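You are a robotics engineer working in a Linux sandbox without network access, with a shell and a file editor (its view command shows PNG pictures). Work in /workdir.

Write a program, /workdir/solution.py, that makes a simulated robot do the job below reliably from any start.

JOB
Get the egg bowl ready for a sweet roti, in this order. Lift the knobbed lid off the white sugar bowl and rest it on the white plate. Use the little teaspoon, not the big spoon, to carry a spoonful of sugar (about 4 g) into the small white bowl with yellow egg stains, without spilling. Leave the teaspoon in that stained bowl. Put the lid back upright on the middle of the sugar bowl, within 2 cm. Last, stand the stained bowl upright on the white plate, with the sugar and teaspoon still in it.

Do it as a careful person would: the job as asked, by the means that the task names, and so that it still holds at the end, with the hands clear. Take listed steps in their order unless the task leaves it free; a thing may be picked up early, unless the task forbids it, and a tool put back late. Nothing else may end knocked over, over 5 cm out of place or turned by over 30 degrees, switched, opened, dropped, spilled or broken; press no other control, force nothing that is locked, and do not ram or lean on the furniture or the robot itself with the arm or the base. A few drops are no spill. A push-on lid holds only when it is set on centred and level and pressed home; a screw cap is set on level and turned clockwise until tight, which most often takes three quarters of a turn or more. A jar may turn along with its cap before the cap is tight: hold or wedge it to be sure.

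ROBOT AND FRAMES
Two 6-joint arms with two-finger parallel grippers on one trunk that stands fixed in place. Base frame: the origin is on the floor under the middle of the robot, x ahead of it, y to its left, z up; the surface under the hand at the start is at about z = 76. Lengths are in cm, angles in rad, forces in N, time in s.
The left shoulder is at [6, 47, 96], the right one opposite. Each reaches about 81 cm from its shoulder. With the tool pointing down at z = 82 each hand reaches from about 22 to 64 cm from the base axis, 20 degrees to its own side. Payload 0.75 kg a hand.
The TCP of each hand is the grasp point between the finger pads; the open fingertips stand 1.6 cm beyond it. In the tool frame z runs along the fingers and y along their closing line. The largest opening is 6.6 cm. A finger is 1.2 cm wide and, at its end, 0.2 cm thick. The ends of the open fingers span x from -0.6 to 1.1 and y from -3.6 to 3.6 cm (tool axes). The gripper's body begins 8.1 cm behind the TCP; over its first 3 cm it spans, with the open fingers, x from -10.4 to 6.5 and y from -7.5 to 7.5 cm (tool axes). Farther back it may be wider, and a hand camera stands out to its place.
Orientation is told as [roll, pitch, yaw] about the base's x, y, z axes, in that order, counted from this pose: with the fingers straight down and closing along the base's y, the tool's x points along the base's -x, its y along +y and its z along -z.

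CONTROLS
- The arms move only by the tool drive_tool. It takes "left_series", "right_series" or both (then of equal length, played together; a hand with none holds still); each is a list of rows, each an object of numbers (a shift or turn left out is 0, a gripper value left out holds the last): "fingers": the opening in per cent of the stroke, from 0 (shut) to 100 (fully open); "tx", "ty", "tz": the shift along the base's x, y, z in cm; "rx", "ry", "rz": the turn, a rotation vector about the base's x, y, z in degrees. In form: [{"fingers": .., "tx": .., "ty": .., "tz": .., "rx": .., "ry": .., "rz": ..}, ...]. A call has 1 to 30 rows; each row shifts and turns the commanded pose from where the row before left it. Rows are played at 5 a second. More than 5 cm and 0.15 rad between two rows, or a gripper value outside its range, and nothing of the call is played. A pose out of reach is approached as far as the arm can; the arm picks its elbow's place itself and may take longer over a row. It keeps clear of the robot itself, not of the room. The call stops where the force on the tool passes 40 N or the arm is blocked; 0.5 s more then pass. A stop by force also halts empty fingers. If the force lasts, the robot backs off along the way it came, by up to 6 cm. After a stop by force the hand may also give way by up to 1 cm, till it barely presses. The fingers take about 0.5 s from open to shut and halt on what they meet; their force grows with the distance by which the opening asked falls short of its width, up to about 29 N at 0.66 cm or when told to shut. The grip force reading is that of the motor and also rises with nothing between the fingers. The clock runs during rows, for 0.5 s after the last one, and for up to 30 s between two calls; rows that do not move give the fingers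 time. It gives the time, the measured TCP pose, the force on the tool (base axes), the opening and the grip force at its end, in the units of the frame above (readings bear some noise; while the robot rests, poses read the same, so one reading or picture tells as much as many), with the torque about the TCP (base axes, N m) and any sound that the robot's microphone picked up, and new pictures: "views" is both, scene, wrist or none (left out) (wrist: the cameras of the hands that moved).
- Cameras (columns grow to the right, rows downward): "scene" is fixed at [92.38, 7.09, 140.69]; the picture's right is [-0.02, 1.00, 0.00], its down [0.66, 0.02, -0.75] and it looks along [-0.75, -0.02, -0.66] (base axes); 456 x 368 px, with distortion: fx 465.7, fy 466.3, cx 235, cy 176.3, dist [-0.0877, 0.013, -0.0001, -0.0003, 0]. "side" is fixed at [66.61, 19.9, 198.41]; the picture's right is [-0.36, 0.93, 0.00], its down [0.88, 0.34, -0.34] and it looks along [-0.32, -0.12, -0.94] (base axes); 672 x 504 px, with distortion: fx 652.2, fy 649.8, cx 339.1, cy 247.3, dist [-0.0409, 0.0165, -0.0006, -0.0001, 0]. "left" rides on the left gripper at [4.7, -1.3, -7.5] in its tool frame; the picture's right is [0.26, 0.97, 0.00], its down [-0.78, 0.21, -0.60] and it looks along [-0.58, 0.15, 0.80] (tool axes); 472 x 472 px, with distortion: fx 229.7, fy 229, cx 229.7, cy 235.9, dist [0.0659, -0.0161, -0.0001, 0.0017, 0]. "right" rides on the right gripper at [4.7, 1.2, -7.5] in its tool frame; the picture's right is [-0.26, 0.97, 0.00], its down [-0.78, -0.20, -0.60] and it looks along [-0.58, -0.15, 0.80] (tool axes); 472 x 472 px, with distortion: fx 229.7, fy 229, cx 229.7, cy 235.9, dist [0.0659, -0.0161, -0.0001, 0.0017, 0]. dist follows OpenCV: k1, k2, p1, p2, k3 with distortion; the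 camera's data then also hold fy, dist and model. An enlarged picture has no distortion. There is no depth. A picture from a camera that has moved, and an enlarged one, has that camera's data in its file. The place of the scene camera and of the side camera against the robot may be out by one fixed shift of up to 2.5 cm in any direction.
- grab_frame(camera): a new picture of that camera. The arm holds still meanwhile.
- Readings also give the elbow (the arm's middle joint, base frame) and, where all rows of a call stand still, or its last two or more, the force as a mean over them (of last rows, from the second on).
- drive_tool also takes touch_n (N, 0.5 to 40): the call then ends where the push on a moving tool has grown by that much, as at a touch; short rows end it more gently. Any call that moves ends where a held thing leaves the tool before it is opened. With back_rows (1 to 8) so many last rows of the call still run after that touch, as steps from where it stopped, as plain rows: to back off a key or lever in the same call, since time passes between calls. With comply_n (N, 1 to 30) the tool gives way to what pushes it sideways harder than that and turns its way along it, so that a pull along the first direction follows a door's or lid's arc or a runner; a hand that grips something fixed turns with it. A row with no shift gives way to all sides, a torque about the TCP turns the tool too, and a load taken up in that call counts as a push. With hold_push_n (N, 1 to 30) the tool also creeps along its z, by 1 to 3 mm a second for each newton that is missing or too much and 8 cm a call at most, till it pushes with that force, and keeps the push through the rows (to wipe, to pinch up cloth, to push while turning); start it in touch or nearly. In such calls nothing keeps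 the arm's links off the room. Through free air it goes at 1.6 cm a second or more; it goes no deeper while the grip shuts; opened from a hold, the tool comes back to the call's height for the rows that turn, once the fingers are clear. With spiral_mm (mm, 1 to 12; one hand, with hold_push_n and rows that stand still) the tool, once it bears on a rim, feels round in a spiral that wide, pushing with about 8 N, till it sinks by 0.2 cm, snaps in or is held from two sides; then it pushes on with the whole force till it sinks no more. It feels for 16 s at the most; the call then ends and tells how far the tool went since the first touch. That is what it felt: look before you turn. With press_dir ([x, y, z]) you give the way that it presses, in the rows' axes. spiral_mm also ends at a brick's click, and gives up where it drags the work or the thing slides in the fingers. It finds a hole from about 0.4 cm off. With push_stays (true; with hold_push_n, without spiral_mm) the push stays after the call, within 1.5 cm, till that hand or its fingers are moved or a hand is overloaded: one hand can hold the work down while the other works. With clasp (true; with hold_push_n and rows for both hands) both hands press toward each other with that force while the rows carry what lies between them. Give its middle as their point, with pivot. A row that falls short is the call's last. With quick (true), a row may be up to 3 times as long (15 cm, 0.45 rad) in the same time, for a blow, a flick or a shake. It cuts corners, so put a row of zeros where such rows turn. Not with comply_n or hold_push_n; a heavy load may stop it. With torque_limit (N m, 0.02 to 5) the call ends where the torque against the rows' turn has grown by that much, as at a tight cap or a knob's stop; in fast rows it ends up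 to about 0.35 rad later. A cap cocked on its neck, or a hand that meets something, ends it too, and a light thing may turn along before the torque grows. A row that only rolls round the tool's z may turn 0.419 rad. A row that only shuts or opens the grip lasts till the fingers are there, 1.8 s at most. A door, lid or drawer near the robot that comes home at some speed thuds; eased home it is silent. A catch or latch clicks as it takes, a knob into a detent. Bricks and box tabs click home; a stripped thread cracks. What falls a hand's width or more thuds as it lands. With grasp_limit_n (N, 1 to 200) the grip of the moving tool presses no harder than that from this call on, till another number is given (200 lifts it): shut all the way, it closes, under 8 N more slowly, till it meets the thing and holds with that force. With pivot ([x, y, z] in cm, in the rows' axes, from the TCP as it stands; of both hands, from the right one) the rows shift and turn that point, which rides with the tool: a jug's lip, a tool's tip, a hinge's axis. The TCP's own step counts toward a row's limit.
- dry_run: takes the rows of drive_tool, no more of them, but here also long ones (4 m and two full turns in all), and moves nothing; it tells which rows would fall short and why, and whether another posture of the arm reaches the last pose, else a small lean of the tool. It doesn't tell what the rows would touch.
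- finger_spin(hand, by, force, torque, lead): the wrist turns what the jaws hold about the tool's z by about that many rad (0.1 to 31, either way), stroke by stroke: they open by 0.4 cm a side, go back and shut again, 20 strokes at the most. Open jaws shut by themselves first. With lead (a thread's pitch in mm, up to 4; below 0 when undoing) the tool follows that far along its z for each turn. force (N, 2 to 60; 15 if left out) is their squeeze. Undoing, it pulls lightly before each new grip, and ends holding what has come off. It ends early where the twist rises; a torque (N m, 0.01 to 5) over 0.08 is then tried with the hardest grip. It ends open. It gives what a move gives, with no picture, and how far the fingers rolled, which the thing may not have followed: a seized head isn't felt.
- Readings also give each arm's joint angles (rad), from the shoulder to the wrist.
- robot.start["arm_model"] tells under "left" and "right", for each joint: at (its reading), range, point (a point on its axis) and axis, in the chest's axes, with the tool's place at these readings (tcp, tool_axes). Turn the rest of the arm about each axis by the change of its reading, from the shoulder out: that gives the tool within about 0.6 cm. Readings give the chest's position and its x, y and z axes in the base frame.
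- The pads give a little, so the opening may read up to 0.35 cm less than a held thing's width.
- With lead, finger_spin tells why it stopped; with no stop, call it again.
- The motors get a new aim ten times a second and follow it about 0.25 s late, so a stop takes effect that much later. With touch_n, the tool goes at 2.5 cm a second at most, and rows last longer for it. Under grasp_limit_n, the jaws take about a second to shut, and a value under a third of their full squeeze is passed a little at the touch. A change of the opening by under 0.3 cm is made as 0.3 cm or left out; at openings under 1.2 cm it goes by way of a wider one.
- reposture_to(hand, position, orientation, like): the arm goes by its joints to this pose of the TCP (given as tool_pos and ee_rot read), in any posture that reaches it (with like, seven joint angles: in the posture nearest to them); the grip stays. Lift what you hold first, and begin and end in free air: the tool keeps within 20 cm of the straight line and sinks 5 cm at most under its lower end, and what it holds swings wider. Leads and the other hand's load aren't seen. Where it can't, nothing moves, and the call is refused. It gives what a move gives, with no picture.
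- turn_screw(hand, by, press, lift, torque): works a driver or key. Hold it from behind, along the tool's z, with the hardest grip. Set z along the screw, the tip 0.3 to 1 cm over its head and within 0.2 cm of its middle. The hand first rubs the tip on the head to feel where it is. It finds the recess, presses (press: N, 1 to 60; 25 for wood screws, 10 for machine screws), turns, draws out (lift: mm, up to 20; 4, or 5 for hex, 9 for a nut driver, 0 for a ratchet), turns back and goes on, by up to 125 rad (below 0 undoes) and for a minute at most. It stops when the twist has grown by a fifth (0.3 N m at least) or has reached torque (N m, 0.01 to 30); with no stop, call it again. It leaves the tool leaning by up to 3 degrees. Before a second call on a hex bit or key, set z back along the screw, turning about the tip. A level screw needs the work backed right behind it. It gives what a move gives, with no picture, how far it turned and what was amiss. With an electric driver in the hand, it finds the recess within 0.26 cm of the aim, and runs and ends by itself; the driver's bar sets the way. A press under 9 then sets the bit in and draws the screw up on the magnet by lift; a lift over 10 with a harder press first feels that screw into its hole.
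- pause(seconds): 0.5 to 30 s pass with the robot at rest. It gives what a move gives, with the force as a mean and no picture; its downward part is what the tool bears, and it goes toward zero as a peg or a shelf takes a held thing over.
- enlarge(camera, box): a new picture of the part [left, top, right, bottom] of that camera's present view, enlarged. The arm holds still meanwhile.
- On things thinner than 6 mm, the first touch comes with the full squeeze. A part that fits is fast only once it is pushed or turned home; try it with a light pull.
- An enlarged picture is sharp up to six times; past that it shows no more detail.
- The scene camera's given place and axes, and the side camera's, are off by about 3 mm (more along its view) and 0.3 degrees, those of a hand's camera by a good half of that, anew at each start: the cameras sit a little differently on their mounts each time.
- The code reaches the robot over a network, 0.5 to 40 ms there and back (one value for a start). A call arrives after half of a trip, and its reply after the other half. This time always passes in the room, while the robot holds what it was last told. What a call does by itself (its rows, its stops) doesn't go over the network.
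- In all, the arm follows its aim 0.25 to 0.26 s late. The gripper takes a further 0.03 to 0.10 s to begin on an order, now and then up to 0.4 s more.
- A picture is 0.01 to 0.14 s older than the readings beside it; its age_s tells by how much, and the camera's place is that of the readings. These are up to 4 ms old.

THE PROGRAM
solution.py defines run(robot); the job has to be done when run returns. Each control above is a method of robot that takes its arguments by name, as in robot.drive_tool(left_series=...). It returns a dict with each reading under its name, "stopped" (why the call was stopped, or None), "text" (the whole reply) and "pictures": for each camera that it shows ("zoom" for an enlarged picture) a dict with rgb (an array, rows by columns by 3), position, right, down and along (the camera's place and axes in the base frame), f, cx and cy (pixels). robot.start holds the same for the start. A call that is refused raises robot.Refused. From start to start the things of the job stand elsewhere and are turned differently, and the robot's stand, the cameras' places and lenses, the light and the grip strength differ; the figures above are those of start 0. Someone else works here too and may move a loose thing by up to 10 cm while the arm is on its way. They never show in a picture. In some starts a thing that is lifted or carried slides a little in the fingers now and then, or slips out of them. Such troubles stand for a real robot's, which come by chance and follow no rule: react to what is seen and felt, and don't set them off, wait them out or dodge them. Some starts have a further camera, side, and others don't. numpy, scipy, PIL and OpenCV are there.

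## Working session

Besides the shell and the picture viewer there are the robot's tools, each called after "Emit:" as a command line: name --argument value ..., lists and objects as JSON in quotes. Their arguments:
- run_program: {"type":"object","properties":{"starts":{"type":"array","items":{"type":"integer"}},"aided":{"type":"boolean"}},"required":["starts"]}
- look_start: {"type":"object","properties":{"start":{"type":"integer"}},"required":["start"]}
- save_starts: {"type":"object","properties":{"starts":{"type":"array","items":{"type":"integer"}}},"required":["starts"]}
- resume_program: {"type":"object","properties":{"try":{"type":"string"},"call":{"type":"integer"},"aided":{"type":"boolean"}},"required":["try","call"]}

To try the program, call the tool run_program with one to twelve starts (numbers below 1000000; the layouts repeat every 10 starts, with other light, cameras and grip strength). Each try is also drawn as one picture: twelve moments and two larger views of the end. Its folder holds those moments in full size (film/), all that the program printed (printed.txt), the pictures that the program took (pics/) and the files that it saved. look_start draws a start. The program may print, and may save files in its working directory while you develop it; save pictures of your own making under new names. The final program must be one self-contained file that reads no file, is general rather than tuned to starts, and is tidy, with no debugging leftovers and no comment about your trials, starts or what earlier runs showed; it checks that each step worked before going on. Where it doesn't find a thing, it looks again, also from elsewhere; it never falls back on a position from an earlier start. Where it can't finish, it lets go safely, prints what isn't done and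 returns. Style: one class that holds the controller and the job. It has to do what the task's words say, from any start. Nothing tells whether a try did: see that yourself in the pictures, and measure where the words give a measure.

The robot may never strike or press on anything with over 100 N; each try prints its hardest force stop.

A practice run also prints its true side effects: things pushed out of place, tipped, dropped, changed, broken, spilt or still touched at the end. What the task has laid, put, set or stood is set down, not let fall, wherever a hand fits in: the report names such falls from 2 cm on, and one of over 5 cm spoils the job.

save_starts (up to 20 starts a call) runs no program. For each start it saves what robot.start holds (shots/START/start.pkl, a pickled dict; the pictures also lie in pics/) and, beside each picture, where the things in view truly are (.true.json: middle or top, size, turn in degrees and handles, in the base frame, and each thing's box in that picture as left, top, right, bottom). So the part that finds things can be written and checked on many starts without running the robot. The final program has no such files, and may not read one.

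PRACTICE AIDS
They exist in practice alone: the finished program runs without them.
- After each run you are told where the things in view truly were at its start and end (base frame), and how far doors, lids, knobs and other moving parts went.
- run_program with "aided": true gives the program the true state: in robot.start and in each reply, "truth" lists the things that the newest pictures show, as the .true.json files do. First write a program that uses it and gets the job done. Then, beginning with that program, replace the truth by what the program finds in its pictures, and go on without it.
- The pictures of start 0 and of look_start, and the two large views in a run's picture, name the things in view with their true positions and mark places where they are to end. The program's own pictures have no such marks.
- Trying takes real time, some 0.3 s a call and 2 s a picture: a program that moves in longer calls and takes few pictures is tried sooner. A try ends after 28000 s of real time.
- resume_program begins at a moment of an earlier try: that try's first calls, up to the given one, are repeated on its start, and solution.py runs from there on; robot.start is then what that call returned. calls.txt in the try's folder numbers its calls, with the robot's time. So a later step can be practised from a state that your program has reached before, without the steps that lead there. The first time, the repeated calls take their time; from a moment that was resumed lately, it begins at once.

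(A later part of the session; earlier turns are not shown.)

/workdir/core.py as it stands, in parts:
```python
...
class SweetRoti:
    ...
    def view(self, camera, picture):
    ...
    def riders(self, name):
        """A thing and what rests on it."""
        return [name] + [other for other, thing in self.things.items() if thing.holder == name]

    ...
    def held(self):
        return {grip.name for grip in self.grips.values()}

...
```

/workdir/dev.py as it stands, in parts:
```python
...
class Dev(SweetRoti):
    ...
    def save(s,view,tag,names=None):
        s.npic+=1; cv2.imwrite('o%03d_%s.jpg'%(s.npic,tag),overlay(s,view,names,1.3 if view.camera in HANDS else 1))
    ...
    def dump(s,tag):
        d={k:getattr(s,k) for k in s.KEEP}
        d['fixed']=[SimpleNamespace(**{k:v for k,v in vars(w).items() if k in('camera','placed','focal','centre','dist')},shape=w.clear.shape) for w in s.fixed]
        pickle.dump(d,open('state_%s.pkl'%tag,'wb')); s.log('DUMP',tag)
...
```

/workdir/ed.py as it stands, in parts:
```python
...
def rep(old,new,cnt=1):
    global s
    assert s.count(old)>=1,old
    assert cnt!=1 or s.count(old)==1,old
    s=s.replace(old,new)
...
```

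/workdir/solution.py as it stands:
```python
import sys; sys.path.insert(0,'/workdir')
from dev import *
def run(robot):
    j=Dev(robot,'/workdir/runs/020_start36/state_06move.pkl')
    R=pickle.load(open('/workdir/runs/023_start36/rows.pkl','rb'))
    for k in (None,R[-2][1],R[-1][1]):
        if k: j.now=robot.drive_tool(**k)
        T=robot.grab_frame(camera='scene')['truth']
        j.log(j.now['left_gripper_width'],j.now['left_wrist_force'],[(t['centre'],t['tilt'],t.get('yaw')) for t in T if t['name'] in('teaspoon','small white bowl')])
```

```bash
cd /workdir && sed -n 800,1180p core.py
```

```text
        Those that it should show plainly, and does not, are noted as the view's `missing`.
        """
        names, view.missing = list(self.things), set()
        while names:
            fit = self.patient_fit(view, names)
            if fit is None:
                break
            astray = [name for name in names if fit.points[name] > 10 and fit.match[name] < .28]
            if not astray:
                seen = {name for name in names if fit.points[name] > 15 and fit.match[name] > SURE[name]}
                if seen:
                    self.accept(fit)
                    for name in names:
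                        self.unsettle(name, fit.points[name] > 15)
                if view.camera in HANDS and any(self.things[name].holder not in HANDS for name in seen):
                    self.arms[view.camera].sighted = True
                return seen
            view.missing |= {name for name in astray if fit.points[name] > 35}
            names = [name for name in names if name not in astray]
        return set()

    def hideouts(self, name, anywhere):
        """Where a thing may be: (its pose there, round which point, how far off, how unsure, on what)."""
        flat, askew = [.4, .4, .01, 0, 0, 0], [.4, .4, .3, .08, .08, 0]
        if name == "spoon":
            flat, askew = 2 * LYING + [0, .1, 0, 0, 0, 0], 2 * LEANING
        base = shift(z=-FOOT[name])
        if anywhere:
            return [(base, WORK_MIDDLE, 40, flat, None)]
        last = upright(self.frame(name))
        base = turn(z=bearing(last[:, 0])) @ base
        places = [(base, np.r_[last[:2, 3], TABLE], 16, flat, None)]
        if name in ("lid", "bowl"):
            places.append((shift(z=SEAT["plate"]) @ base, self.where("plate"), 2, flat, "plate"))
            places.append((shift(z=1.3) @ base, self.where("plate"), 6, askew, "plate"))
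        if name == "lid":
            places.append((np.eye(4), self.where("pot"), 1, askew, "pot"))
        if name == "spoon":
            places += [(spoon_pose((0, 0, 0), 0, *LEANS[vessel]), self.where(vessel), 1, askew, vessel) for vessel in LEANS
                       if np.linalg.norm((self.where(name, (3, 0, 0)) - self.where(vessel))[:2]) < 6]
        return places

    def try_out(self, view, name, pose, spread, holder=None):
        """Suppose a thing to be near a pose. Returns the share of its outline that then lies on edges, and the fit."""
        self.put(name, pose, spread, holder)
        fit = self.fit(view, [part for part in self.riders(name) if part == name or part in self.shapes])
        if fit is None or fit.sight[name] < .4 or fit.points[name] < (75 if name == "spoon" else 30):
            return 0.0, fit
        return sum(fit.match[part] * fit.points[part] for part in fit.match) / sum(fit.points.values()), fit

    def find(self, view, name, anywhere=False):
        """Search a picture for a thing and take up its new place. Returns whether it was found."""
        things, mean, cov = dict(self.things), self.mean.copy(), self.cov.copy()
        hideouts, found = self.hideouts(name, anywhere), []
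        if name == "pot" and "lid" not in self.things:
            self.put("lid", np.eye(4), [.08, .08, .02, .005, .005, 0])
            self.things["lid"].holder = "pot"
        for base, middle, reach, spread, holder in hideouts:
            for score, place in self.scan(view, name, base, middle, reach)[:2 if holder else 4]:
                match, fit = self.try_out(view, name, place, spread, holder)
                if match > FOUND[name]:
                    prior, self.mean = self.mean, fit.state
                    pose, coloured = self.frame(name), name == "spoon" or self.colouring(view, name) > .6
                    self.mean = prior
                    if coloured and (name != "spoon" or holder or self.is_teaspoon(view, place, score, match)):
                        found.append((match * fit.sight[name] ** .3, fit.state, pose, spread, holder))
        if not found:
            self.things, self.mean, self.cov = things, mean, cov
            return False
        _, state, pose, spread, holder = max(found, key=lambda item: item[0])
        prior, self.mean = self.mean, state
        self.put(name, pose, np.maximum(spread, [.5, .5, 0, 0, 0, 0] if holder else [4, 4, 0, 0, 0, 0]), holder)
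        state, self.mean = self.mean, prior
        self.mean[SLOTS[name]] = 0
        self.accept(self.refine(view, [name], state, self.root()))
        return True

    def is_teaspoon(self, view, place, score, match):
        """Whether a candidate on the table is seen large, is clearly a spoon, and is not rather the big spoon."""
        if score < .55 or score + match < 1.15 or view.focal[0] < 5 * np.linalg.norm((self.eye(view) - place)[:3, 3]):
            return False
        return all(self.try_out(view, "spoon", big, [.6, .4, .01, 0, 0, .05])[0] < match + .03
                   for _, big in self.scan(view, "spoon", BIG_SPOON, place[:3, 3], 3)[:2])

    def lookout(self, hand, point, distance=30):
        """Joint angles from which a hand's camera looks at a point, as steeply as the arm's reach allows."""
        ray = np.array([4.7, 0, -7.5]) + distance * np.array([-.26, 0, .965])
        for tilt in np.radians([0, 10, 20, 30, 40, 50]):
            joints = self.solve(hand, self.aim(hand, ray, point, tilt))
            if self.room(hand, joints) > .3:
                return joints
        return None

    def close_ups(self, point, radius=15, besides=None):
        for whole in self.fixed:
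            view = whole.camera != besides and self.close_up(whole, point, radius)
            if view:
                yield view

    def views_of(self, points, besides=None):
        """Pictures of places from wherever they can be had: the fixed cameras, then the free hands."""
        for point in points:
            yield from self.close_ups(point, 17, besides)
        for point in points if len(points) > 1 else points[0] + np.array([(0, 0, 0), (-3, 10, 0), (-3, -10, 0)]):
            for hand in sorted(HANDS, key=lambda hand: np.linalg.norm(point - self.arms[hand].shoulder)):
                joints = self.lookout(hand, point)
                if hand not in (*self.grips, besides) and joints is not None and self.make_way(hand, joints):
                    self.travel(hand, joints)
                    yield self.picture(hand)

    def confirm(self, name, views):
        """Go through pictures until one shows a thing, in its place or elsewhere. Returns whether one did."""
        return any(name in self.observe(view) or name not in self.held() and self.discover(view, name) for view in views)

    def discover(self, view, name, anywhere=False):
        """Find a thing in a picture. A spoon counts only if another camera then shows it there too."""
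        before = dict(self.things), self.mean.copy(), self.cov.copy()
        if not self.find(view, name, anywhere):
            return False
        if name != "spoon" or any(name in self.observe(other) for other in islice(
                self.views_of([self.foot(name)], besides=view.camera), 3)):
            return True
        self.things, self.mean, self.cov = before
        return False

    def search(self, name):
        """Look for a thing all over the work area."""
        wide = [] if name == "spoon" else self.close_ups(WORK_MIDDLE, 36)
        for view in chain(wide, self.views_of(WORK_TILES)):
            self.observe(view)
            if self.discover(view, name, anywhere=True):
                return
        raise Setback("the %s was not found" % LABELS[name])

    def locate(self, name):
        """Make sure where a thing is, and note that there is table under it."""
        if name not in self.things or not self.confirm(name, self.views_of([self.foot(name)])):
            self.search(name)
        if self.things[name].holder is None:
            feet = [(-6.2, 0, 0), (4.2, 0, 0)] if name == "spoon" else [
                apply(turn(z=angle), (.8 * PROFILES[name][1][0], 0, 0)) for angle in np.arange(8) * np.pi / 4]
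            self.table_points += list(self.where(name, feet)[:, :2])

    def review(self, view, *needed):
        """Take in a picture, and look closer at what it misses. Returns the things that turn out to have been moved."""
        seen, moved = self.observe(view), []
        missing = view.missing - self.held()
        for name in [name for name in self.things if name in missing or name in needed and name not in seen]:
            before = self.foot(name)
            found = self.confirm(name, chain(self.close_ups(before, 17), [view]))
            if np.linalg.norm(self.foot(name) - before) > 1 or (not found and name in missing and name in needed):
                moved.append(name)
        return moved

    def watch(self, hand, *needed):
        """Look with a hand's camera; nothing may have been moved since the way was planned."""
        for name in self.review(self.picture(hand), *needed):
            raise Setback("the %s is not where it was" % LABELS[name])

    def sight_in(self, hand):
        """Let a hand's camera see known things from well above, which tells where the hand truly is."""
        names = sorted(self.things, key=lambda name: np.linalg.norm(self.where(name) - self.arms[hand].shoulder))
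        for name, distance in product(names, (30, 25)):
            joints = self.lookout(hand, self.foot(name), distance)
            if not self.arms[hand].sighted and joints is not None and self.make_way(hand, joints):
                self.travel(hand, joints)
                self.observe(self.picture(hand))
        if not self.arms[hand].sighted:
            raise Setback("the %s hand's camera shows nothing known" % hand)

    # ------------------------------------------------------------------ planning

    def held(self):
        return {grip.name for grip in self.grips.values()}

    def cloud(self, without=()):
        """Points on the things and on the robot's own deck."""
        return np.vstack([DECK_EDGE, *(apply(self.frame(name), self.surfaces[name])
                                       for name in self.things if name not in without)])

    def clearance(self, hand, keys, opening, touching=()):
        """The least gap round the gripper along joint angles; its fingers may come near the things it is touching."""
        others, everything = self.cloud({*touching, *self.held()}), self.cloud(self.held())
        boxes = [(box, everything) for box in BODY_BOXES] + [
            ((x0, x1, opening / 2 + y, z0, z1), others) for x0, x1, y, z0, z1 in FINGER_BOXES]
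        least = 5.0
        for joints in keys:
            pose = self.forward(hand, joints)
            for (x0, x1, y, z0, z1), points in boxes:
                low, high = np.array([x0, -y, z0]), np.array([x1, y, z1])
                local = apply(inverse(pose), points)
                least = min(least, np.maximum(low - local, local - high).max(1).min())
                if z1 < -2 or not touching:
                    least = min(least, apply(pose, list(product(*zip(low, high))))[:, 2].min() - TABLE)
        return least

    def load_gap(self, name, poses):
        """The least gap between a thing at these poses and the other things."""
        tree = cKDTree(self.cloud(self.riders(name)))
        return min(tree.query(apply(pose, self.surfaces[name][::2]), distance_upper_bound=3)[0].min() for pose in poses)

    def ease(self, hand, keys, opening, touching):
        """How comfortable joint angles are, by reach and by clearance; below zero if they will not do."""
        if keys is None or min(self.room(hand, joints) for joints in keys) < .02:
            return -1.0
        gap = self.clearance(hand, keys, opening, touching)
        return -1.0 if gap < .3 else min(.45, *(self.room(hand, joints) for joints in keys)) + .15 * min(gap, 1.5)

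    def lid_grasp(self, hand, tilt):
        return self.aim(hand, (.27, 0, .55), self.where("lid", (0, 0, 8.8)), tilt)

    def rim_grasp(self, hand, tilt, spin, swing):
        heading = self.heading(hand, self.where("bowl")) + swing
        wall = self.where("bowl") + apply(turn(z=heading), (-5.42, 0, 4.55))
        return tool_pose(wall, heading, tilt, spin) @ shift(-.27, 0, -1.0)

    def handle_grasp(self, along, tilt, spin=0.0, lean=0.0):
        """The fingers on the edges of the spoon's handle, as deep as the table lets them go."""
        height = np.interp(along, SPOON[:, 0], SPOON[:, 2])
        pose = shift(along, 0, height) @ turn(x=lean) @ tool_pose((0, 0, 0), 0, tilt, spin) @ shift(-.27, 0, -1.2)
        tips = [(x, side * (OPENING["spoon"] / 2 + .2), 1.55) for x in (.8, -.23) for side in (-1, 1)]
        return self.frame("spoon") @ pose @ shift(z=apply(pose, tips)[:, 2].min() / -pose[2, 2])

    def approach(self, grasp):
        """Poses on the way to a grasp."""
        return [shift(z=8) @ grasp @ shift(z=-3), grasp @ shift(z=-4), grasp @ shift(z=-1.5), grasp]

    def level(self, hand, held, spin, point, target, pitch=0.0):
        """The outward pose that brings a point of a held thing to a target, the thing level or pitched by so much."""
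        up = turn(z=-spin)[:3, :3] @ held[:3, :3] @ [-np.sin(pitch), 0, np.cos(pitch)]
        twist = up[0] * up[1] / (up[0] ** 2 + .02)
        tilt = np.arctan2(-up[0] * np.hypot(1, twist), -up[2])
        return self.aim(hand, apply(held, point), target, tilt, spin + np.arctan(twist))

    def in_hand(self, hand):
        return inverse(self.tool(hand)) @ self.frame(self.grips[hand].name)

    def standing(self, hand, name, held, spin, foot):
        return self.level(hand, held, spin, (0, 0, FOOT[name]), foot)

    def seat(self, support):
        """The point on which a thing is to stand: on another thing, or as given on the table."""
        return self.where(support, (0, 0, SEAT[support])) if isinstance(support, str) else support

    def plan_move(self, name, support):
        """The easiest way for one hand to take the lid or the bowl and stand it on a support, if there is one."""
        if name == "lid":
            options = [(hand, partial(self.lid_grasp, hand, tilt), 0.0, .1 * tilt)
                       for hand, tilt in product(HANDS, np.radians(np.arange(22, 65, 6)))]
        else:
            options = [(hand, partial(self.rim_grasp, hand, tilt, spin, swing), spin,
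                        1.5 * tilt + .2 * abs(swing) + .03 * (spin * MIRROR[hand][0] > 0))
                       for hand, tilt, spin, swing in product(HANDS, np.radians([18, 25, 32]), (np.pi / 2, -np.pi / 2),
                                                              (0, .6, -.6))]
        best = None
        for hand, grasp, spin, cost in options:
            held = inverse(grasp()) @ self.frame(name)
            down = self.joint_path(hand, [self.standing(hand, name, held, spin, self.seat(support))])
            pick = self.joint_path(hand, self.approach(grasp()))
            ease = self.ease(hand, down and pick and pick + down, OPENING[name], (name, *self.supports(name, support)))
            if ease > 0 and (best is None or ease - cost > best[0]):
                best = ease - cost, hand, grasp, spin
        return best and best[1:]

    def supports(self, name, support):
        return [other for other in (self.things[name].holder, support) if isinstance(other, str)]

    def inland(self, point):
        """How far a point lies inside the part of the table on which things were seen to stand."""
        return cv2.pointPolygonTest(cv2.convexHull(np.array(self.table_points, np.float32)), point[:2], True)

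    def free_spots(self, name, radius):
        """Points of the table that are well clear of the other things."""
        tree = cKDTree(self.cloud(self.riders(name))[:, :2])
        spots = (np.array([x, y, TABLE]) for x, y in product(np.arange(24, 62, 1.5), np.arange(-36, 40, 1.5)))
        return [spot for spot in spots if self.inland(spot) > -.5 and tree.query(spot[:2])[0] > radius]

    def plan_relay(self, name):
        """A spot on the table that both hands reach well, and a way to bring a thing there."""
        spots = sorted(self.free_spots(name, {"lid": 5, "bowl": 7}[name]), key=lambda spot: max(
            np.linalg.norm(spot - arm.shoulder) for arm in self.arms.values()))
        for spot in spots[:12]:
            plan = self.plan_move(name, spot)
            if plan:
                return plan, spot
        raise Setback("the %s is out of reach" % LABELS[name])

    # ------------------------------------------------------------------ handling

    def raised(self, hand, joints, height):
        """The same posture with the shoulder lifted until the TCP is about this high."""
        point = self.forward(hand, joints)[:3, 3]
        angle = max(height - point[2], 0) / np.linalg.norm((point - self.arms[hand].shoulder)[:2])
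        return joints + angle * np.array([0, -1, 0, 0, np.cos(joints[3]), 0])

    def travel(self, hand, goal, within=None):
        """Go to joint angles over the top of everything."""
        start = self.joints(hand)
        far = np.linalg.norm((self.forward(hand, goal) - self.tool(hand))[:2, 3]) > 5
        need = min(2.5, self.clearance(hand, [start, goal], 6.6) - .2)
        for height in TABLE + np.array([0, 14, 18, 23, 29])[int(far):]:
            keys = between([start, self.raised(hand, start, height), self.raised(hand, goal, height), goal], .08)
            poses = hand in self.grips and [self.forward(hand, joints) @ self.in_hand(hand) for joints in keys]
            if self.clearance(hand, keys, 6.6) > need and (not poses or self.load_gap(self.grips[hand].name, poses) > 1.5):
                break
        self.go(hand, keys[1:], 4.0, within)

    def slide(self, hand, pose, speed=1.5, within=None, free=True):
        """Go straight to a pose near by."""
        start = self.tool(hand)
        count = int(max(np.linalg.norm((pose - start)[:3, 3]) / 1.5, np.linalg.norm(rotation_between(start, pose)) / .1))
        poses = [blend(start, pose, part) for part in np.linspace(0, 1, count + 2)[1:]]
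        self.go(hand, self.keys(hand, poses), speed, within, free)

    def park(self, hand):
        goal = self.solve(hand, self.outward(hand, np.array([25, -38 * MIRROR[hand][0], 102]), 0))
        if np.abs(goal - self.joints(hand)).max() > .15:
            self.travel(hand, goal)

    def make_way(self, hand, joints=None):
        """Park the other hand if it is free. Returns whether this hand can then go to these joint angles."""
        other = HANDS[hand == "left"]
        if other not in self.grips:
            self.park(other)
        return joints is None or np.linalg.norm((self.forward(hand, joints) - self.tool(other))[:3, 3]) > 22

    def pick(self, hand, name, grasp, spin=0.0):
        """Close in on a thing, looking at each stage, and take it."""
        self.make_way(hand)
        self.sight_in(hand)
        keys = self.joint_path(hand, self.approach(grasp()))
        if keys is None:
            raise Setback("the %s is out of reach" % LABELS[name])
        self.travel(hand, keys[0])
        self.watch(hand, name)
        self.grip(hand, OPENING[name])
        for stage, within in ((1, .35), (2, .18)):
            self.slide(hand, self.approach(grasp())[stage], 2.0, within)
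            self.watch(hand, name)
        if name == "spoon" and self.things[name].holder is None:
            self.touch_down(hand, grasp())
        else:
            self.slide(hand, grasp(), .8, .18)
        tool, pose = self.tool(hand), self.frame(name)
        width = self.grip(hand, 0)
        if not WIDTHS[name][0] < width < WIDTHS[name][1]:
            self.let_go(hand, OPENING[name])
            raise Setback("the fingers missed the %s" % LABELS[name])
        aside = (inverse(tool) @ grasp())[1, 3]
        self.put(name, self.tool(hand) @ shift(y=-aside) @ inverse(tool) @ pose, np.zeros(6), hand)
        self.loosen(name, [.15, .1, .15, .04, .04, .02], self.tool(hand))
        self.grips[hand] = SimpleNamespace(name=name, spin=spin, width=width, for_scooping=False)

    def touch_down(self, hand, pose):
        """Feel for the table with the fingertips, near a pose that should touch it, and ease them off it again."""
        self.slide(hand, shift(z=1) @ pose, 1.0)
        felt = []
        for height in np.arange(.55, -.8, -.22):
            self.slide(hand, shift(z=height) @ pose, .5, free=False)
            felt.append((self.now[hand + "_wrist_force"][2], self.tool(hand)[2, 3] - pose[2, 3] - height))
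            push, lag = np.subtract(felt[-1], np.min(felt, axis=0))
            if push / 5 + lag / .15 > 2:
                break
        self.slide(hand, shift(z=height + felt[-1][1] + .08) @ pose, .5, free=False)

    def holds(self, hand):
        return self.now[hand + "_gripper_width"] > .4 * self.grips[hand].width

    def check_grip(self, hand):
        if not self.holds(hand):
            raise Setback("the %s slipped out" % LABELS[self.grips[hand].name])

    def let_go(self, hand, opening):
        """Open the fingers, draw them back, and open them fully well above."""
        self.grip(hand, opening)
        self.slide(hand, self.tool(hand) @ shift(z=-3.5), free=False)
        self.go(hand, [self.raised(hand, self.joints(hand), self.tool(hand)[2, 3] + 7)])
        self.grip(hand, 6.6, 1)

    def release(self, hand, pose, spread, holder):
        """Let go of a thing that then lies at about this pose."""
```

```bash
cd /workdir && sed -n 1180,1570p core.py; cat dev.py; cat sol_dev.py; cat lg.sh ed.py
```

```text
        """Let go of a thing that then lies at about this pose."""
        grip = self.grips.pop(hand)
        self.put(grip.name, pose, spread, holder)
        self.let_go(hand, grip.width + 1.3)

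    def convey(self, hand, pose_at, goal, hover):
        """Carry a held thing, as low as is safe, to hover over a goal; pose_at gives the hand's pose for its foot."""
        name, held = self.grips[hand].name, self.in_hand(hand)
        start = self.foot(name)
        for rise in (1.5, 2.5, 4, 6, 8, 11):
            top = max(start[2], goal[2]) + rise
            up, across = between([start, [*start[:2], top]], 1.5), between([[*start[:2], top], [*goal[:2], top]], 1.5)
            across = np.linspace(across[0], across[-1], max(len(across), 14))
            down = between([across[-1], goal + [0, 0, hover]], 1.5)
            poses = [pose_at(point, part) for point, part in zip(across, np.linspace(0, 1, len(across)))]
            keys = self.joint_path(hand, [pose_at(point, 0) for point in up[1:]] + poses
                              + [pose_at(point, 1) for point in down], self.joints(hand))
            if keys and self.load_gap(name, [pose @ held for pose in poses]) > 1.2 and self.clearance(
                    hand, keys[len(up) - 1:-len(down)], 1) > 1:
                self.go(hand, keys, 2.2)
                self.check_grip(hand)
                return
        raise Setback("there is no clear way for the %s" % LABELS[name])

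    def set_down(self, hand, support):
        """Carry the held lid or bowl to a support, lower it until it stands, and let go."""
        name, holder = self.grips[hand].name, support if isinstance(support, str) else None

        def pose_at(point, _=0):
            return self.standing(hand, name, self.in_hand(hand), self.grips[hand].spin, point)

        self.convey(hand, pose_at, self.seat(support), 2.5)
        for height in (2.5, 1):
            self.go(hand, self.keys(hand, [pose_at(self.seat(support) + [0, 0, height])]), 1.2, .2)
            self.watch(hand, *filter(None, [holder]))
        self.check_grip(hand)
        self.go(hand, self.keys(hand, [pose_at(self.seat(support) + [0, 0, .9])]), .8, .15)
        self.go(hand, self.keys(hand, [pose_at(self.seat(support) - [0, 0, .25])]), .5, free=False)
        pose = upright(self.frame(name))
        pose[2, 3] = self.seat(support)[2] - FOOT[name]
        self.release(hand, pose, [.3, .3, .1, .04, .04, 0] if holder == "pot" else [.4, .4, .05, .01, .01, 0], holder)

    def keys(self, hand, poses):
        keys = self.joint_path(hand, poses, self.joints(hand))
        if keys is None:
            raise Setback("the %s arm does not reach" % hand)
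        return keys

    def stands_on(self, name, support):
        pose = self.frame(name)
        off = np.linalg.norm(apply(pose, (0, 0, FOOT[name])) - self.seat(support))
        return off < {"pot": .7, "plate": 2.2}[support] and pose[2, 2] > np.cos(np.radians(7))

    def move(self, name, support):
        """Stand the lid or the bowl on a support, by way of the table where no one hand reaches both."""
        for _ in range(4):
            hand, goal = self.things[name].holder, support
            self.locate(support)
            if hand not in HANDS:
                self.locate(name)
                if self.stands_on(name, support):
                    return
                plan = self.plan_move(name, support)
                if plan is None:
                    plan, goal = self.plan_relay(name)
                hand = plan[0]
                self.pick(hand, name, *plan[1:])
            self.set_down(hand, goal)
            self.observe(self.picture(hand))
        raise Setback("the %s does not stand right" % LABELS[name])

    # ------------------------------------------------------------------ the spoon

    def scoop_poses(self, held, path):
        pot = self.where("pot")
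        out = turn(z=self.heading("right", pot))
        return [self.level("right", held, 0, SPOON_TIP, pot + apply(out, (ahead, 0, height)), np.radians(pitch))
                for ahead, height, pitch in path]

    def scoop_path(self, held):
        """The steepest way into the sugar that the arm reaches, and how much flatter than the best it is."""
        for flatter in (0, .25, .5, .75, 1):
            path = SCOOP_STEEP + flatter * (SCOOP_FLAT - SCOOP_STEEP)
            keys = self.joint_path("right", self.scoop_poses(held, [SCOOP_HOVER, *path]))
            if keys and min(self.room("right", joints) for joints in keys) > .1:
                return path, flatter
        return None, 2

    def plan_scoop_grasp(self):
        """The easiest grasp that holds the spoon for scooping as it lies, if there is one, and its ease."""
        best = None, -np.inf
        for tilt in np.radians([42, 48]):
            grasp = partial(self.handle_grasp, -2.8, tilt)
            keys = self.joint_path("right", self.approach(grasp()))
            ease = self.ease("right", keys, OPENING["spoon"], self.riders(self.things["spoon"].holder or "spoon"))
            if ease > .2:
                ease -= tilt + self.scoop_path(inverse(grasp()) @ self.frame("spoon"))[1]
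                best = max(best, (grasp, ease), key=lambda option: option[1])
        return best

    def staging_places(self):
        """Poses on the table, the nearest first, in which the spoon would lie ready for scooping; each with its merit."""
        thing, start = self.things["spoon"], self.where("spoon")
        for spot, swing in sorted(product(self.free_spots("spoon", 1.5), (.25, .6, .9, -.25, -.6, -.9, 1.2)),
                                  key=lambda place: np.linalg.norm(place[0] - start) + 4 * abs(place[1])):
            pose = shift(*spot) @ turn(z=self.heading("right", spot) + swing)
            inland = min(map(self.inland, apply(pose, [(-4, 0, 0), (4.5, 0, 0)])))
            gap = self.load_gap("spoon", [pose]) if inland > -.5 else 0
            if gap > 1.4:
                self.things["spoon"] = SimpleNamespace(holder=None, pose=pose @ inverse(nudge(self.mean[SLOTS["spoon"]])))
                grasp, ease = self.plan_scoop_grasp()
                self.things["spoon"] = thing
                if grasp:
                    yield pose, ease + .04 * min(inland, 2.5) + .05 * min(gap, 3) - .1 * abs(swing)

    def plan_turn(self, goal):
        """The easiest way for a hand to take the spoon and lay it at a goal, if there is one."""
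        start, best = self.frame("spoon"), None
        angle = wrap(bearing(goal[:, 0]) - bearing(start[:, 0]))
        for along, lean in ((-.6, 0), (-2.8, 0), (-.6, .2), (-.6, -.2), (-.6, .4), (-.6, -.4), (-5, 0)):
            for hand, tilt, spin, swing in product(HANDS, (0, .3, -.3, .55, -.55), (0, np.pi),
                                                   (angle, angle - 2 * np.pi * np.sign(angle))):
                grasp = partial(self.handle_grasp, along, tilt, spin, lean)
                local = inverse(start) @ grasp()
                turning = [shift(*start[:3, 3] + part * (goal - start)[:3, 3] + [0, 0, 3])
                           @ turn(z=bearing(start[:, 0]) + part * swing) @ local for part in np.linspace(0, 1, 14)]
                keys = self.joint_path(hand, self.approach(grasp()) + turning + [goal @ local])
                ease = self.ease(hand, keys and keys[:4] + keys[-1:], OPENING["spoon"], ["spoon"])
                cost = .2 * abs(tilt) + .02 * abs(swing)
                if ease > .12 and (best is None or ease - cost > best[0]):
                    best = ease - cost, hand, grasp, spin, swing
            if best:
                return best[1:]
        return None

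    def plan_staging(self):
        """A place where the spoon would lie well and to which a hand can bring it, and how."""
        for goal, _ in sorted(islice(self.staging_places(), 40), key=lambda place: -place[1])[::7]:
            plan = self.plan_turn(goal)
            if plan:
                return (goal, *plan)
        raise Setback("there is no room to turn the teaspoon round")

    def turn_spoon(self):
        """Take the spoon by its middle and lay it down so that it points away from the right shoulder."""
        goal, hand, grasp, spin, swing = self.plan_staging()
        self.pick(hand, "spoon", grasp, spin)
        first = bearing(self.frame("spoon")[:, 0])

        def pose_at(point, part):
            return shift(*point) @ turn(z=first + part * swing) @ inverse(self.in_hand(hand))

        self.convey(hand, pose_at, goal[:3, 3], 1.2)
        self.observe(self.picture(hand))
        self.slide(hand, pose_at(goal[:3, 3] + [0, 0, .8], 1), 1.0, .2)
        self.slide(hand, pose_at(goal[:3, 3] - [0, 0, .1], 1), .5, free=False)
        pose = upright(self.frame("spoon"))
        pose[2, 3] = TABLE
        self.release(hand, pose, 2 * LYING, None)

    def take_spoon(self):
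        for _ in range(3):
            self.locate("spoon")
            grasp = self.plan_scoop_grasp()[0]
            if grasp:
                self.pick("right", "spoon", grasp)
                self.grips["right"].for_scooping = True
                self.slide("right", shift(z=4) @ self.tool("right"))
                self.check_grip("right")
                return
            self.turn_spoon()
        raise Setback("the teaspoon does not lie well")

    def follow_scoop(self, path, speed, within=None, free=True):
        poses = self.scoop_poses(self.in_hand("right"), between(np.array(path) / [1, 1, 8], .5) * [1, 1, 8])
        self.go("right", self.keys("right", poses), speed, within, free)
        self.check_grip("right")

    def look_at_spoon(self, vessel):
        """Make sure of the held spoon and of a vessel under it. Returns the close-ups that show the spoon."""
        before = self.foot(vessel)
        self.observe(self.picture("right"))
        views = list(self.close_ups(self.where("spoon", (4, 0, -2))))
        seen = [self.observe(view) for view in views]
        if not any("spoon" in names for names in seen) and not self.confirm(
                "spoon", chain(views, self.views_of([self.where("spoon", (4, 0, 0))]))):
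            raise Setback("the teaspoon is not seen in the fingers")
        if not any(vessel in names for names in seen):
            self.locate(vessel)
        if np.linalg.norm(self.foot(vessel) - before) > 1:
            raise Setback("the %s is not where it was" % LABELS[vessel])
        return [view for view, names in zip(views, seen) if "spoon" in names]

    def scoop(self):
        self.locate("pot")
        self.travel("right", self.keys("right", self.scoop_poses(self.in_hand("right"), [(0, 14, 20)]))[0])
        self.watch("right", "pot")
        self.follow_scoop([SCOOP_HOVER], 2.0, .3)
        self.look_at_spoon("pot")
        path = self.scoop_path(self.in_hand("right"))[0]
        if path is None:
            raise Setback("the sugar bowl is out of reach")
        self.follow_scoop([SCOOP_HOVER, *path[:2]], 1.5, .2)
        self.follow_scoop([*path[1:], *SCOOP_OUT], 1.2, free=False)
        self.sugar = "spoon"
        self.look_at_spoon("pot")

    def tipped(self, pitch, roll, back, height):
        """The outward pose that holds the spoon so pitched and rolled, in degrees, over the egg bowl's middle.

        What lies over the middle, at that height, is the point so far back from the spoon's tip.
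        """
        held = self.in_hand("right")
        up = held[:3, :3] @ (turn(y=np.radians(pitch)) @ turn(x=np.radians(roll)))[2, :3]
        return self.aim("right", apply(held, SPOON_TIP - [back, 0, 0]), self.where("bowl") + [0, 0, height],
                        np.arccos(-up[2]), np.arctan2(-up[1], -up[0]))

    def laying(self, roll):
        return [self.tipped(44, roll, 1, height) for height in (3, 2)]

    def plan_pour(self):
        """Joint angles that tip the spoon out over the bowl's middle, and the roll at which to lay it in the bowl."""
        best = None
        for side, lead, roll in product((-1, 1), (2, 1.3, .8), (30, 45, 60, 75)):
            tipping = [self.tipped(40 * part, 78 * side * part ** lead, 2.3, 4.5 + 4.5 * (1 - part) ** 1.6)
                       for part in np.linspace(.1, 1, 10)]
            laying = self.laying(side * roll)
            keys = self.joint_path("right", tipping + laying, self.joints("right"))
            ease = self.ease("right", keys and keys[2::3], 1, ["bowl"])
            if ease > 0:
                ease += .1 * self.room_left_by(laying[-1] @ self.in_hand("right")) - .002 * roll + .02 * lead
                if best is None or ease > best[0]:
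                    best = ease, keys[:10], side * roll
        if best is None:
            raise Setback("the egg bowl is out of reach")
        return best[1:]

    def room_left_by(self, pose):
        """How far the spoon's handle, so posed, would be from the left hand's ways to the pot and to the bowl."""
        shoulder, end = self.arms["left"].shoulder[:2], apply(pose, (-7, 0, 0))[:2]
        ways = np.vstack([self.where(name)[:2] + np.arange(first, 20)[:, None] * unit(shoulder - self.where(name)[:2])
                          for name, first in (("pot", 8), ("bowl", 4))])
        return min(np.linalg.norm(ways - end, axis=1).min(), 10) / 4

    def pour(self):
        """Carry the spoon level to the egg bowl, tip it out there, and lay it in."""
        self.locate("bowl")
        tip = self.where("spoon", SPOON_TIP)
        start, held = np.r_[tip[:2], TABLE + 9], self.in_hand("right")
        if tip[2] < start[2] - 1:
            self.slide("right", shift(*start - tip) @ self.tool("right"))
            self.slide("right", self.level("right", held, 0, SPOON_TIP, start))
        goal = self.where("bowl") + apply(turn(z=self.heading("right", self.where("bowl"))), (2.3, 0, 9))
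        poses = [self.level("right", held, 0, SPOON_TIP, point, -.05) for point in between([start, goal], 1.5)]
        self.go("right", self.keys("right", poses), 1.3)
        self.check_grip("right")
        self.look_at_spoon("bowl")
        keys, roll = self.plan_pour()
        self.sugar = "bowl"
        self.go("right", keys, 1.8)
        self.check_grip("right")
        self.lay_spoon(roll)

    def lay_spoon(self, roll):
        self.look_at_spoon("bowl")
        above, down = self.keys("right", self.laying(roll))
        self.go("right", [above], 2, .2)
        self.go("right", [down], .6, free=False)
        heading = bearing(self.frame("spoon")[:, 0])
        self.release("right", spoon_pose(self.where("bowl"), heading, *LEANS["bowl"]), 2.5 * LEANING, "bowl")

    def add_sugar(self):
        """Bring a spoonful of sugar into the egg bowl and leave the spoon there."""
        for _ in range(3):
            if "right" not in self.grips:
                self.locate("spoon")
                if self.sugar != "pot" and self.things["spoon"].holder == "bowl":
                    return
                if self.sugar == "spoon":
                    self.sugar = "pot"
                self.take_spoon()
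            if self.sugar == "pot":
                self.scoop()
            self.pour()
            self.observe(self.picture("right"))
        raise Setback("the teaspoon does not stay in the egg bowl")

    # ------------------------------------------------------------------ the job

    def survey(self):
        for hand in HANDS:
            self.park(hand)
        for name in ("bowl", "pot", "plate", "spoon"):
            self.locate(name)

    def look_round(self):
        for view in islice(self.close_ups(WORK_MIDDLE, 30), 1):
            self.review(view)

    def put_aside(self, hand):
        """Set a held thing down on the nearest free spot of the table."""
        name = self.grips[hand].name
        for spot in sorted(self.free_spots(name, 7), key=lambda spot: np.linalg.norm(spot - self.foot(name))):
            if self.joint_path(hand, [self.standing(hand, name, self.in_hand(hand), self.grips[hand].spin, spot)]):
                return self.set_down(hand, spot)
        raise Setback("there is no room for the %s" % LABELS[name])

    def regroup(self):
        """Take stock after a setback: note what has slipped out and look for it, and get the free hands clear."""
        self.now = self.robot.pause(seconds=1)
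        lost = [self.grips.pop(hand).name for hand in list(self.grips) if not self.holds(hand)]
        for name in lost:
            pose = upright(self.frame(name))
            pose[2, 3] = TABLE - FOOT[name]
            self.put(name, pose, [.5, .5, .01, 0, 0, .05])
        for hand in HANDS:
            if hand not in self.grips:
                if self.tool(hand)[2, 3] < TABLE + 13:
                    self.let_go(hand, max(self.now[hand + "_gripper_width"], 2))
                self.grip(hand, 6.6, 1)
                self.park(hand)
            elif self.grips[hand].name == "spoon" and not self.grips[hand].for_scooping:
                self.put_aside(hand)
        for name in lost:
            self.locate(name)

    def attempt(self, step):
        """Do a step, taking stock and trying again after a setback. Returns what stood in its way, if anything."""
        trouble = None
        for _ in range(6):
            try:
                if trouble:
                    self.regroup()
                if self.things:
                    self.look_round()
                return step()
            except (Setback, self.robot.Refused) as setback:
                trouble = str(setback) or "a call was refused"
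                print("Setback: %s." % trouble)
        return trouble

    def lower_and_open(self, hand):
        """Bring what a hand holds straight down until it touches, and let go."""
        drop = max(self.foot(self.grips[hand].name)[2] - TABLE, .5)
        self.arms[hand].command = None
        self.now = self.robot.drive_tool(touch_n=8, **{hand + "_series": [{"tz": -drop / 30}] * 30})
        self.let_go(hand, self.grips.pop(hand).width + 1.3)

    def clear_hands(self):
        for hand in HANDS:
            for way in (self.put_aside, self.lower_and_open):
                with suppress(Setback, self.robot.Refused):
                    if hand in self.grips:
                        way(hand)
            with suppress(Setback, self.robot.Refused):
                self.park(hand)

    def check_result(self):
        for hand in HANDS:
            self.park(hand)
        for name in self.things:
            self.locate(name)
        self.move("lid", "pot")
        self.move("bowl", "plate")
        if self.things["spoon"].holder != "bowl":
            raise Setback("the teaspoon is not in the egg bowl")

    def run(self):
        steps = [("find the things", self.survey),
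                 ("rest the lid on the plate", partial(self.move, "lid", "plate")),
                 ("carry a spoonful of sugar into the egg bowl and leave the teaspoon there", self.add_sugar),
                 ("put the lid back on the sugar bowl", partial(self.move, "lid", "pot")),
                 ("stand the egg bowl on the plate", partial(self.move, "bowl", "plate")),
                 ("make sure that everything is in its place", self.check_result)]
        for index, (_, step) in enumerate(steps):
            trouble = self.attempt(step)
            if trouble:
                print("Stopped because %s. Not done: %s." % (trouble, "; ".join(text for text, _ in steps[index:])))
                break
        else:
            print("Done.")
        self.clear_hands()


def run(robot):
    SweetRoti(robot).run()
import sys; sys.path.insert(0,'/workdir')
import core, pickle, time, json, traceback
from core import *
NAME={'pot':'sugar bowl','bowl':'small white bowl','plate':'used plate','spoon':'teaspoon','lid':'sugar bowl lid'}
MID={'pot':3.25,'bowl':3.05,'plate':1,'spoon':.7,'lid':7.6}
def overlay(job,view,names=None,scale=1):
    names=names or list(job.things); im=cv2.resize(view.image[...,::-1].astype(np.uint8),None,fx=scale,fy=scale,interpolation=cv2.INTER_CUBIC)
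    if not names: return im
    line=job.outline(view,names,job.mean)
    if len(line.pixels):
        gap,worth,sight=job.find_edges(view,line,2)
        for u,g,w,s in zip(line.pixels,gap,worth,sight):
            if np.abs(u).max()<3000: cv2.circle(im,tuple(np.round(((u+.5)*scale-.5)*16).astype(int)),13,(255,0,0) if not s else (0,160,0) if w>.5 and abs(g)<1.2 else (0,0,255),-1,cv2.LINE_AA,4)
    return im
def fmt(a,n=2): return str([round(float(x),n) for x in np.ravel(a)]).replace(' ','')
class Dev(SweetRoti):
    depth=0; calls=0
    def __init__(s,robot,state=None):
        core.print=lambda *a:s.log("PRINT",*a); s.logf=open("log.txt","w"); s.npic=0; s.truth={}; s.lastfit=None
        if state:
            base=pickle.load(open('/workdir/shots/0/start.pkl','rb'))
            robot.start=dict(robot.start); robot.start.setdefault('arm_model',base['arm_model']); robot.start['pictures']={}
        super().__init__(robot); s.note_truth(robot.start)
        if state: s.load(state)
    def log(s,*a): print('%6.1f'%s.now['t']+' '*s.depth,*a,file=s.logf,flush=True)
    def note_truth(s,o):
        for t in o.get('truth') or []: s.truth[t['name']]=t
    def errs(s):
        o=''
        for t in s.now.get('truth') or []:
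            for n in s.things:
                if NAME[n]==t['name']: o+=' %s%s%s'%(n,fmt(s.where(n,(0,0,MID[n]))-t['centre'],1),'t%d/%d'%(round(np.degrees(np.arccos(min(1,s.frame(n)[2,2])))),t['tilt']) if t['tilt'] or s.frame(n)[2,2]<.9995 else '')
        return o
    def save(s,view,tag,names=None):
        s.npic+=1; cv2.imwrite('o%03d_%s.jpg'%(s.npic,tag),overlay(s,view,names,1.3 if view.camera in HANDS else 1))
    def view(s,camera,picture):
        v=super().view(camera,picture); v.truth=getattr(s,'lasttruth',None); return v
    def fit(s,view,names):
        f=s.lastfit=super().fit(view,names); s.fits=getattr(s,'fits',[])+[f]; return f
    def observe(s,view):
        s.fits=[]; r=super().observe(view); s.save(view,view.camera); f=s.fits[0] if s.fits else None
        s.log('obs',s.npic,view.camera,' '.join('%s%s %.2f/%d'%('' if n in r else '-',n,f.match[n],f.points[n]) for n in f.match if f.points[n]>0) if f else '','st %.1f'%f.strain if f else '','|'+s.errs())
        return r
    def find(s,view,name,anywhere=False):
        s.fits=[]; r=super().find(view,name,anywhere); s.save(view,'find_'+name)
        s.log('FIND',s.npic,view.camera,name,r,' '.join('%.2f/%.1f'%(f.match[name],f.sight[name]) for f in s.fits if f),fmt(s.foot(name),1) if r else '',s.things[name].holder if r else '')
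        return r
    def is_teaspoon(s,view,place,score,match):
        r=super().is_teaspoon(view,place,score,match); s.log('  teaspoon',r,'%.2f+%.2f'%(score,match),fmt(place[:3,3],1)); return r
    def go(s,hand,keys,*a,**k):
        t0=s.now['t']; super().go(hand,keys,*a,**k); g=s.forward(hand,keys[-1]); t=s.tool(hand)
        s.log('go',hand[0],fmt(g[:3,3],1),'err',fmt(t[:3,3]-g[:3,3]),'F',fmt(s.now[hand+'_wrist_force'],0),'w',s.now[hand+'_gripper_width'],'dt %.0f'%(s.now['t']-t0))
    def grip(s,hand,*a):
        w=super().grip(hand,*a); s.log('grip',hand[0],round(a[0],1),w); return w
    def look_at_spoon(s,vessel):
        r=super().look_at_spoon(vessel)
        if s.sugar=='spoon':
            s.nl=getattr(s,'nl',0)+1
            pickle.dump([(vessel,v.camera,inverse(s.eye(v))@s.frame('spoon'),v.focal,v.centre,v.image.astype(np.uint8)) for v in r],open('load%d.pkl'%s.nl,'wb'))
        return r
    def discover(s,view,name,anywhere=False):
        r=super().discover(view,name,anywhere)
        return r
    KEEP=('arms','things','mean','cov','grips','table_points','sugar')
    def dump(s,tag):
        d={k:getattr(s,k) for k in s.KEEP}
        d['fixed']=[SimpleNamespace(**{k:v for k,v in vars(w).items() if k in('camera','placed','focal','centre','dist')},shape=w.clear.shape) for w in s.fixed]
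        pickle.dump(d,open('state_%s.pkl'%tag,'wb')); s.log('DUMP',tag)
    def load(s,f):
        for k,v in pickle.load(open(f,'rb')).items(): setattr(s,k,v)
        for w in s.fixed: w.clear=np.ones(w.shape)
def traced(name,dump=False):
    def f(s,*a,**k):
        s.log('>',name,*[fmt(x,1) if isinstance(x,np.ndarray) else fmt([y for y in x.args if not isinstance(y,str)]) if isinstance(x,partial) else x for x in a])
        if dump: s.nd=getattr(s,'nd',0)+1; s.dump('%02d%s'%(s.nd,name))
        s.depth+=1
        try: return getattr(SweetRoti,name)(s,*a,**k)
        except Setback as e:
            if not getattr(e,'told',0): e.told=1; s.log('SETBACK',name,e)
            raise
        finally: s.depth-=1
    setattr(Dev,name,f)
for n in('pick','set_down','take_spoon','turn_spoon','lay_spoon','sight_in','regroup','put_aside','lower_and_open','check_result'):
    if hasattr(SweetRoti,n): traced(n)
for n in('move','add_sugar','scoop','pour'): traced(n,True)
import sys; sys.path.insert(0,'/workdir')
from dev import *
def run(robot):
    Dev(robot).run()
#!/bin/bash
# lg.sh run_glob [from_time] [to_time] [grep -v pattern]: compact log
f=$(ls -d /workdir/runs/$1* | tail -1)/log.txt
awk -v a=${2:-0} -v b=${3:-9999} '$1>=a && $1<=b' $f | grep -v -E "${4:-DUMP}" | sed -E 's/ +/ /g; s/-0\.0([],])/0\1/g; s/0\.0([],])/0\1/g; s/([-,[ ])0\./\1./g' | cut -c1-${W:-170}
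s=open('/workdir/core.py').read()
def rep(old,new,cnt=1):
    global s
    assert s.count(old)>=1,old
    assert cnt!=1 or s.count(old)==1,old
    s=s.replace(old,new)
def cut(a,b,new):
    global s
    assert s.count(a)==1,a
    i=s.index(a); j=s.index(b,i); s=s[:i]+new+s[j:]
def save(): open('/workdir/core.py','w').write(s)
```

```bash
cd /workdir && cp sol_dev.py solution.py && cat ld.py && python3 ld.py 'runs/020*' && ls runs/020_start33 | head -5 && ls runs/020_start33/pics | wc -l
```

```text
from dev import *
import glob
def flat(item,px=40):
    vessel,cam,E,f,c,im=item; v=SimpleNamespace(focal=f,centre=c,dist=np.zeros(5))
    u,w=np.meshgrid(np.arange(1.8,7.6,1/px),np.arange(-2,2,1/px)); P=np.stack([u,w,np.full_like(u,1.0)],-1)
    return sample(im,project(v,apply(E,P)))
if __name__=='__main__':
    rows=[]
    for d in sorted(glob.glob(sys.argv[1])):
        r=[]
        for f in sorted(glob.glob(d+'/load*.pkl')):
            for it in pickle.load(open(f,'rb')):
                im=flat(it)[...,::-1].copy(); cv2.putText(im,'%s %s %s'%(d.split('start')[1],it[0],it[1]),(2,12),0,.45,(0,255,255)); r.append(im)
        if r: rows.append(np.hstack((r+[r[0]*0]*4)[:4]))
    if len(rows)%2: rows.append(rows[0]*0)
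    cv2.imwrite('pics/a.png',np.vstack([np.hstack(rows[i:i+2]) for i in range(0,len(rows),2)]))
calls.txt
film
film.png
load1.pkl
load2.pkl
180
```

View /workdir/pics/a.png

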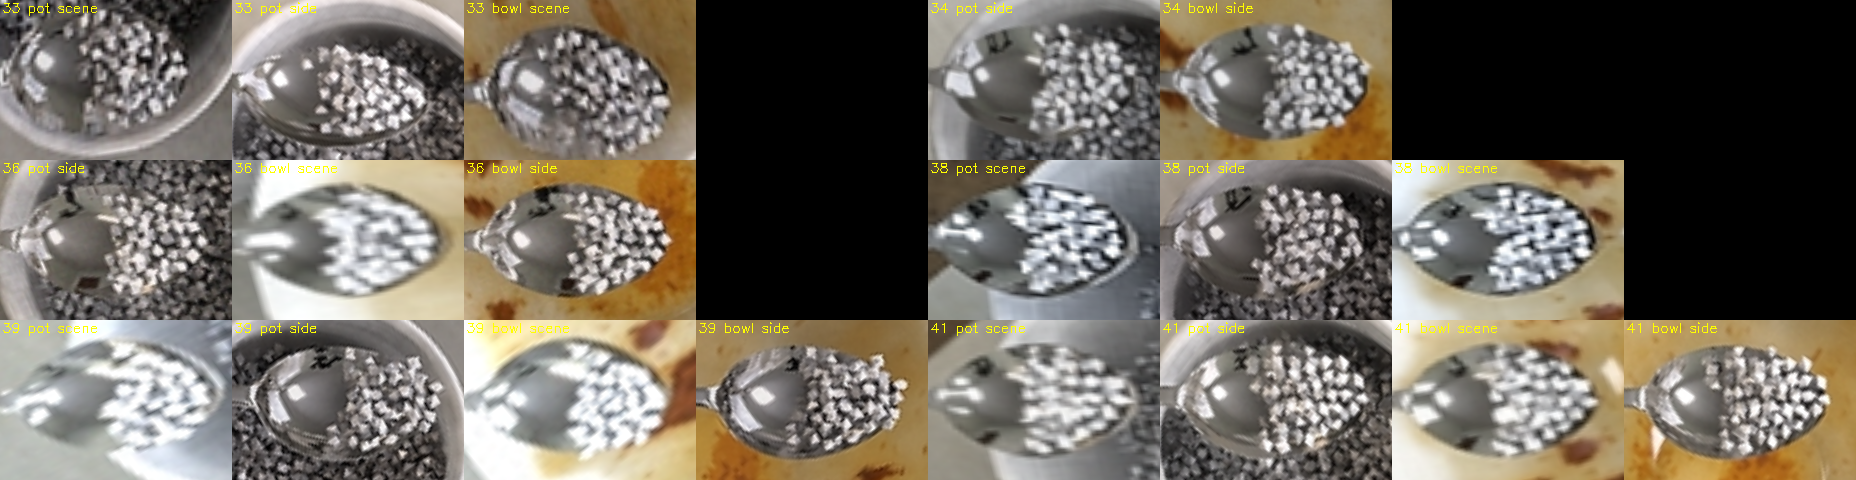

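```bash
cd /workdir && cp core.py core_v4.py && python3 - <<'E'
from ed import *
rep("""        missing = view.missing - self.held()
""","""        missing = view.missing - {part for name in self.held() for part in self.riders(name)}
""")
save()
s=open('dev.py').read()
s=s.replace("""        if s.sugar=='spoon':
            s.nl=getattr(s,'nl',0)+1
            pickle.dump([(vessel,v.camera""","""        if 1:
            s.nl=getattr(s,'nl',0)+1
            pickle.dump([(vessel+'/'+s.sugar,v.camera""")
open('dev.py','w').write(s)
E
```

```text
(no output)
```

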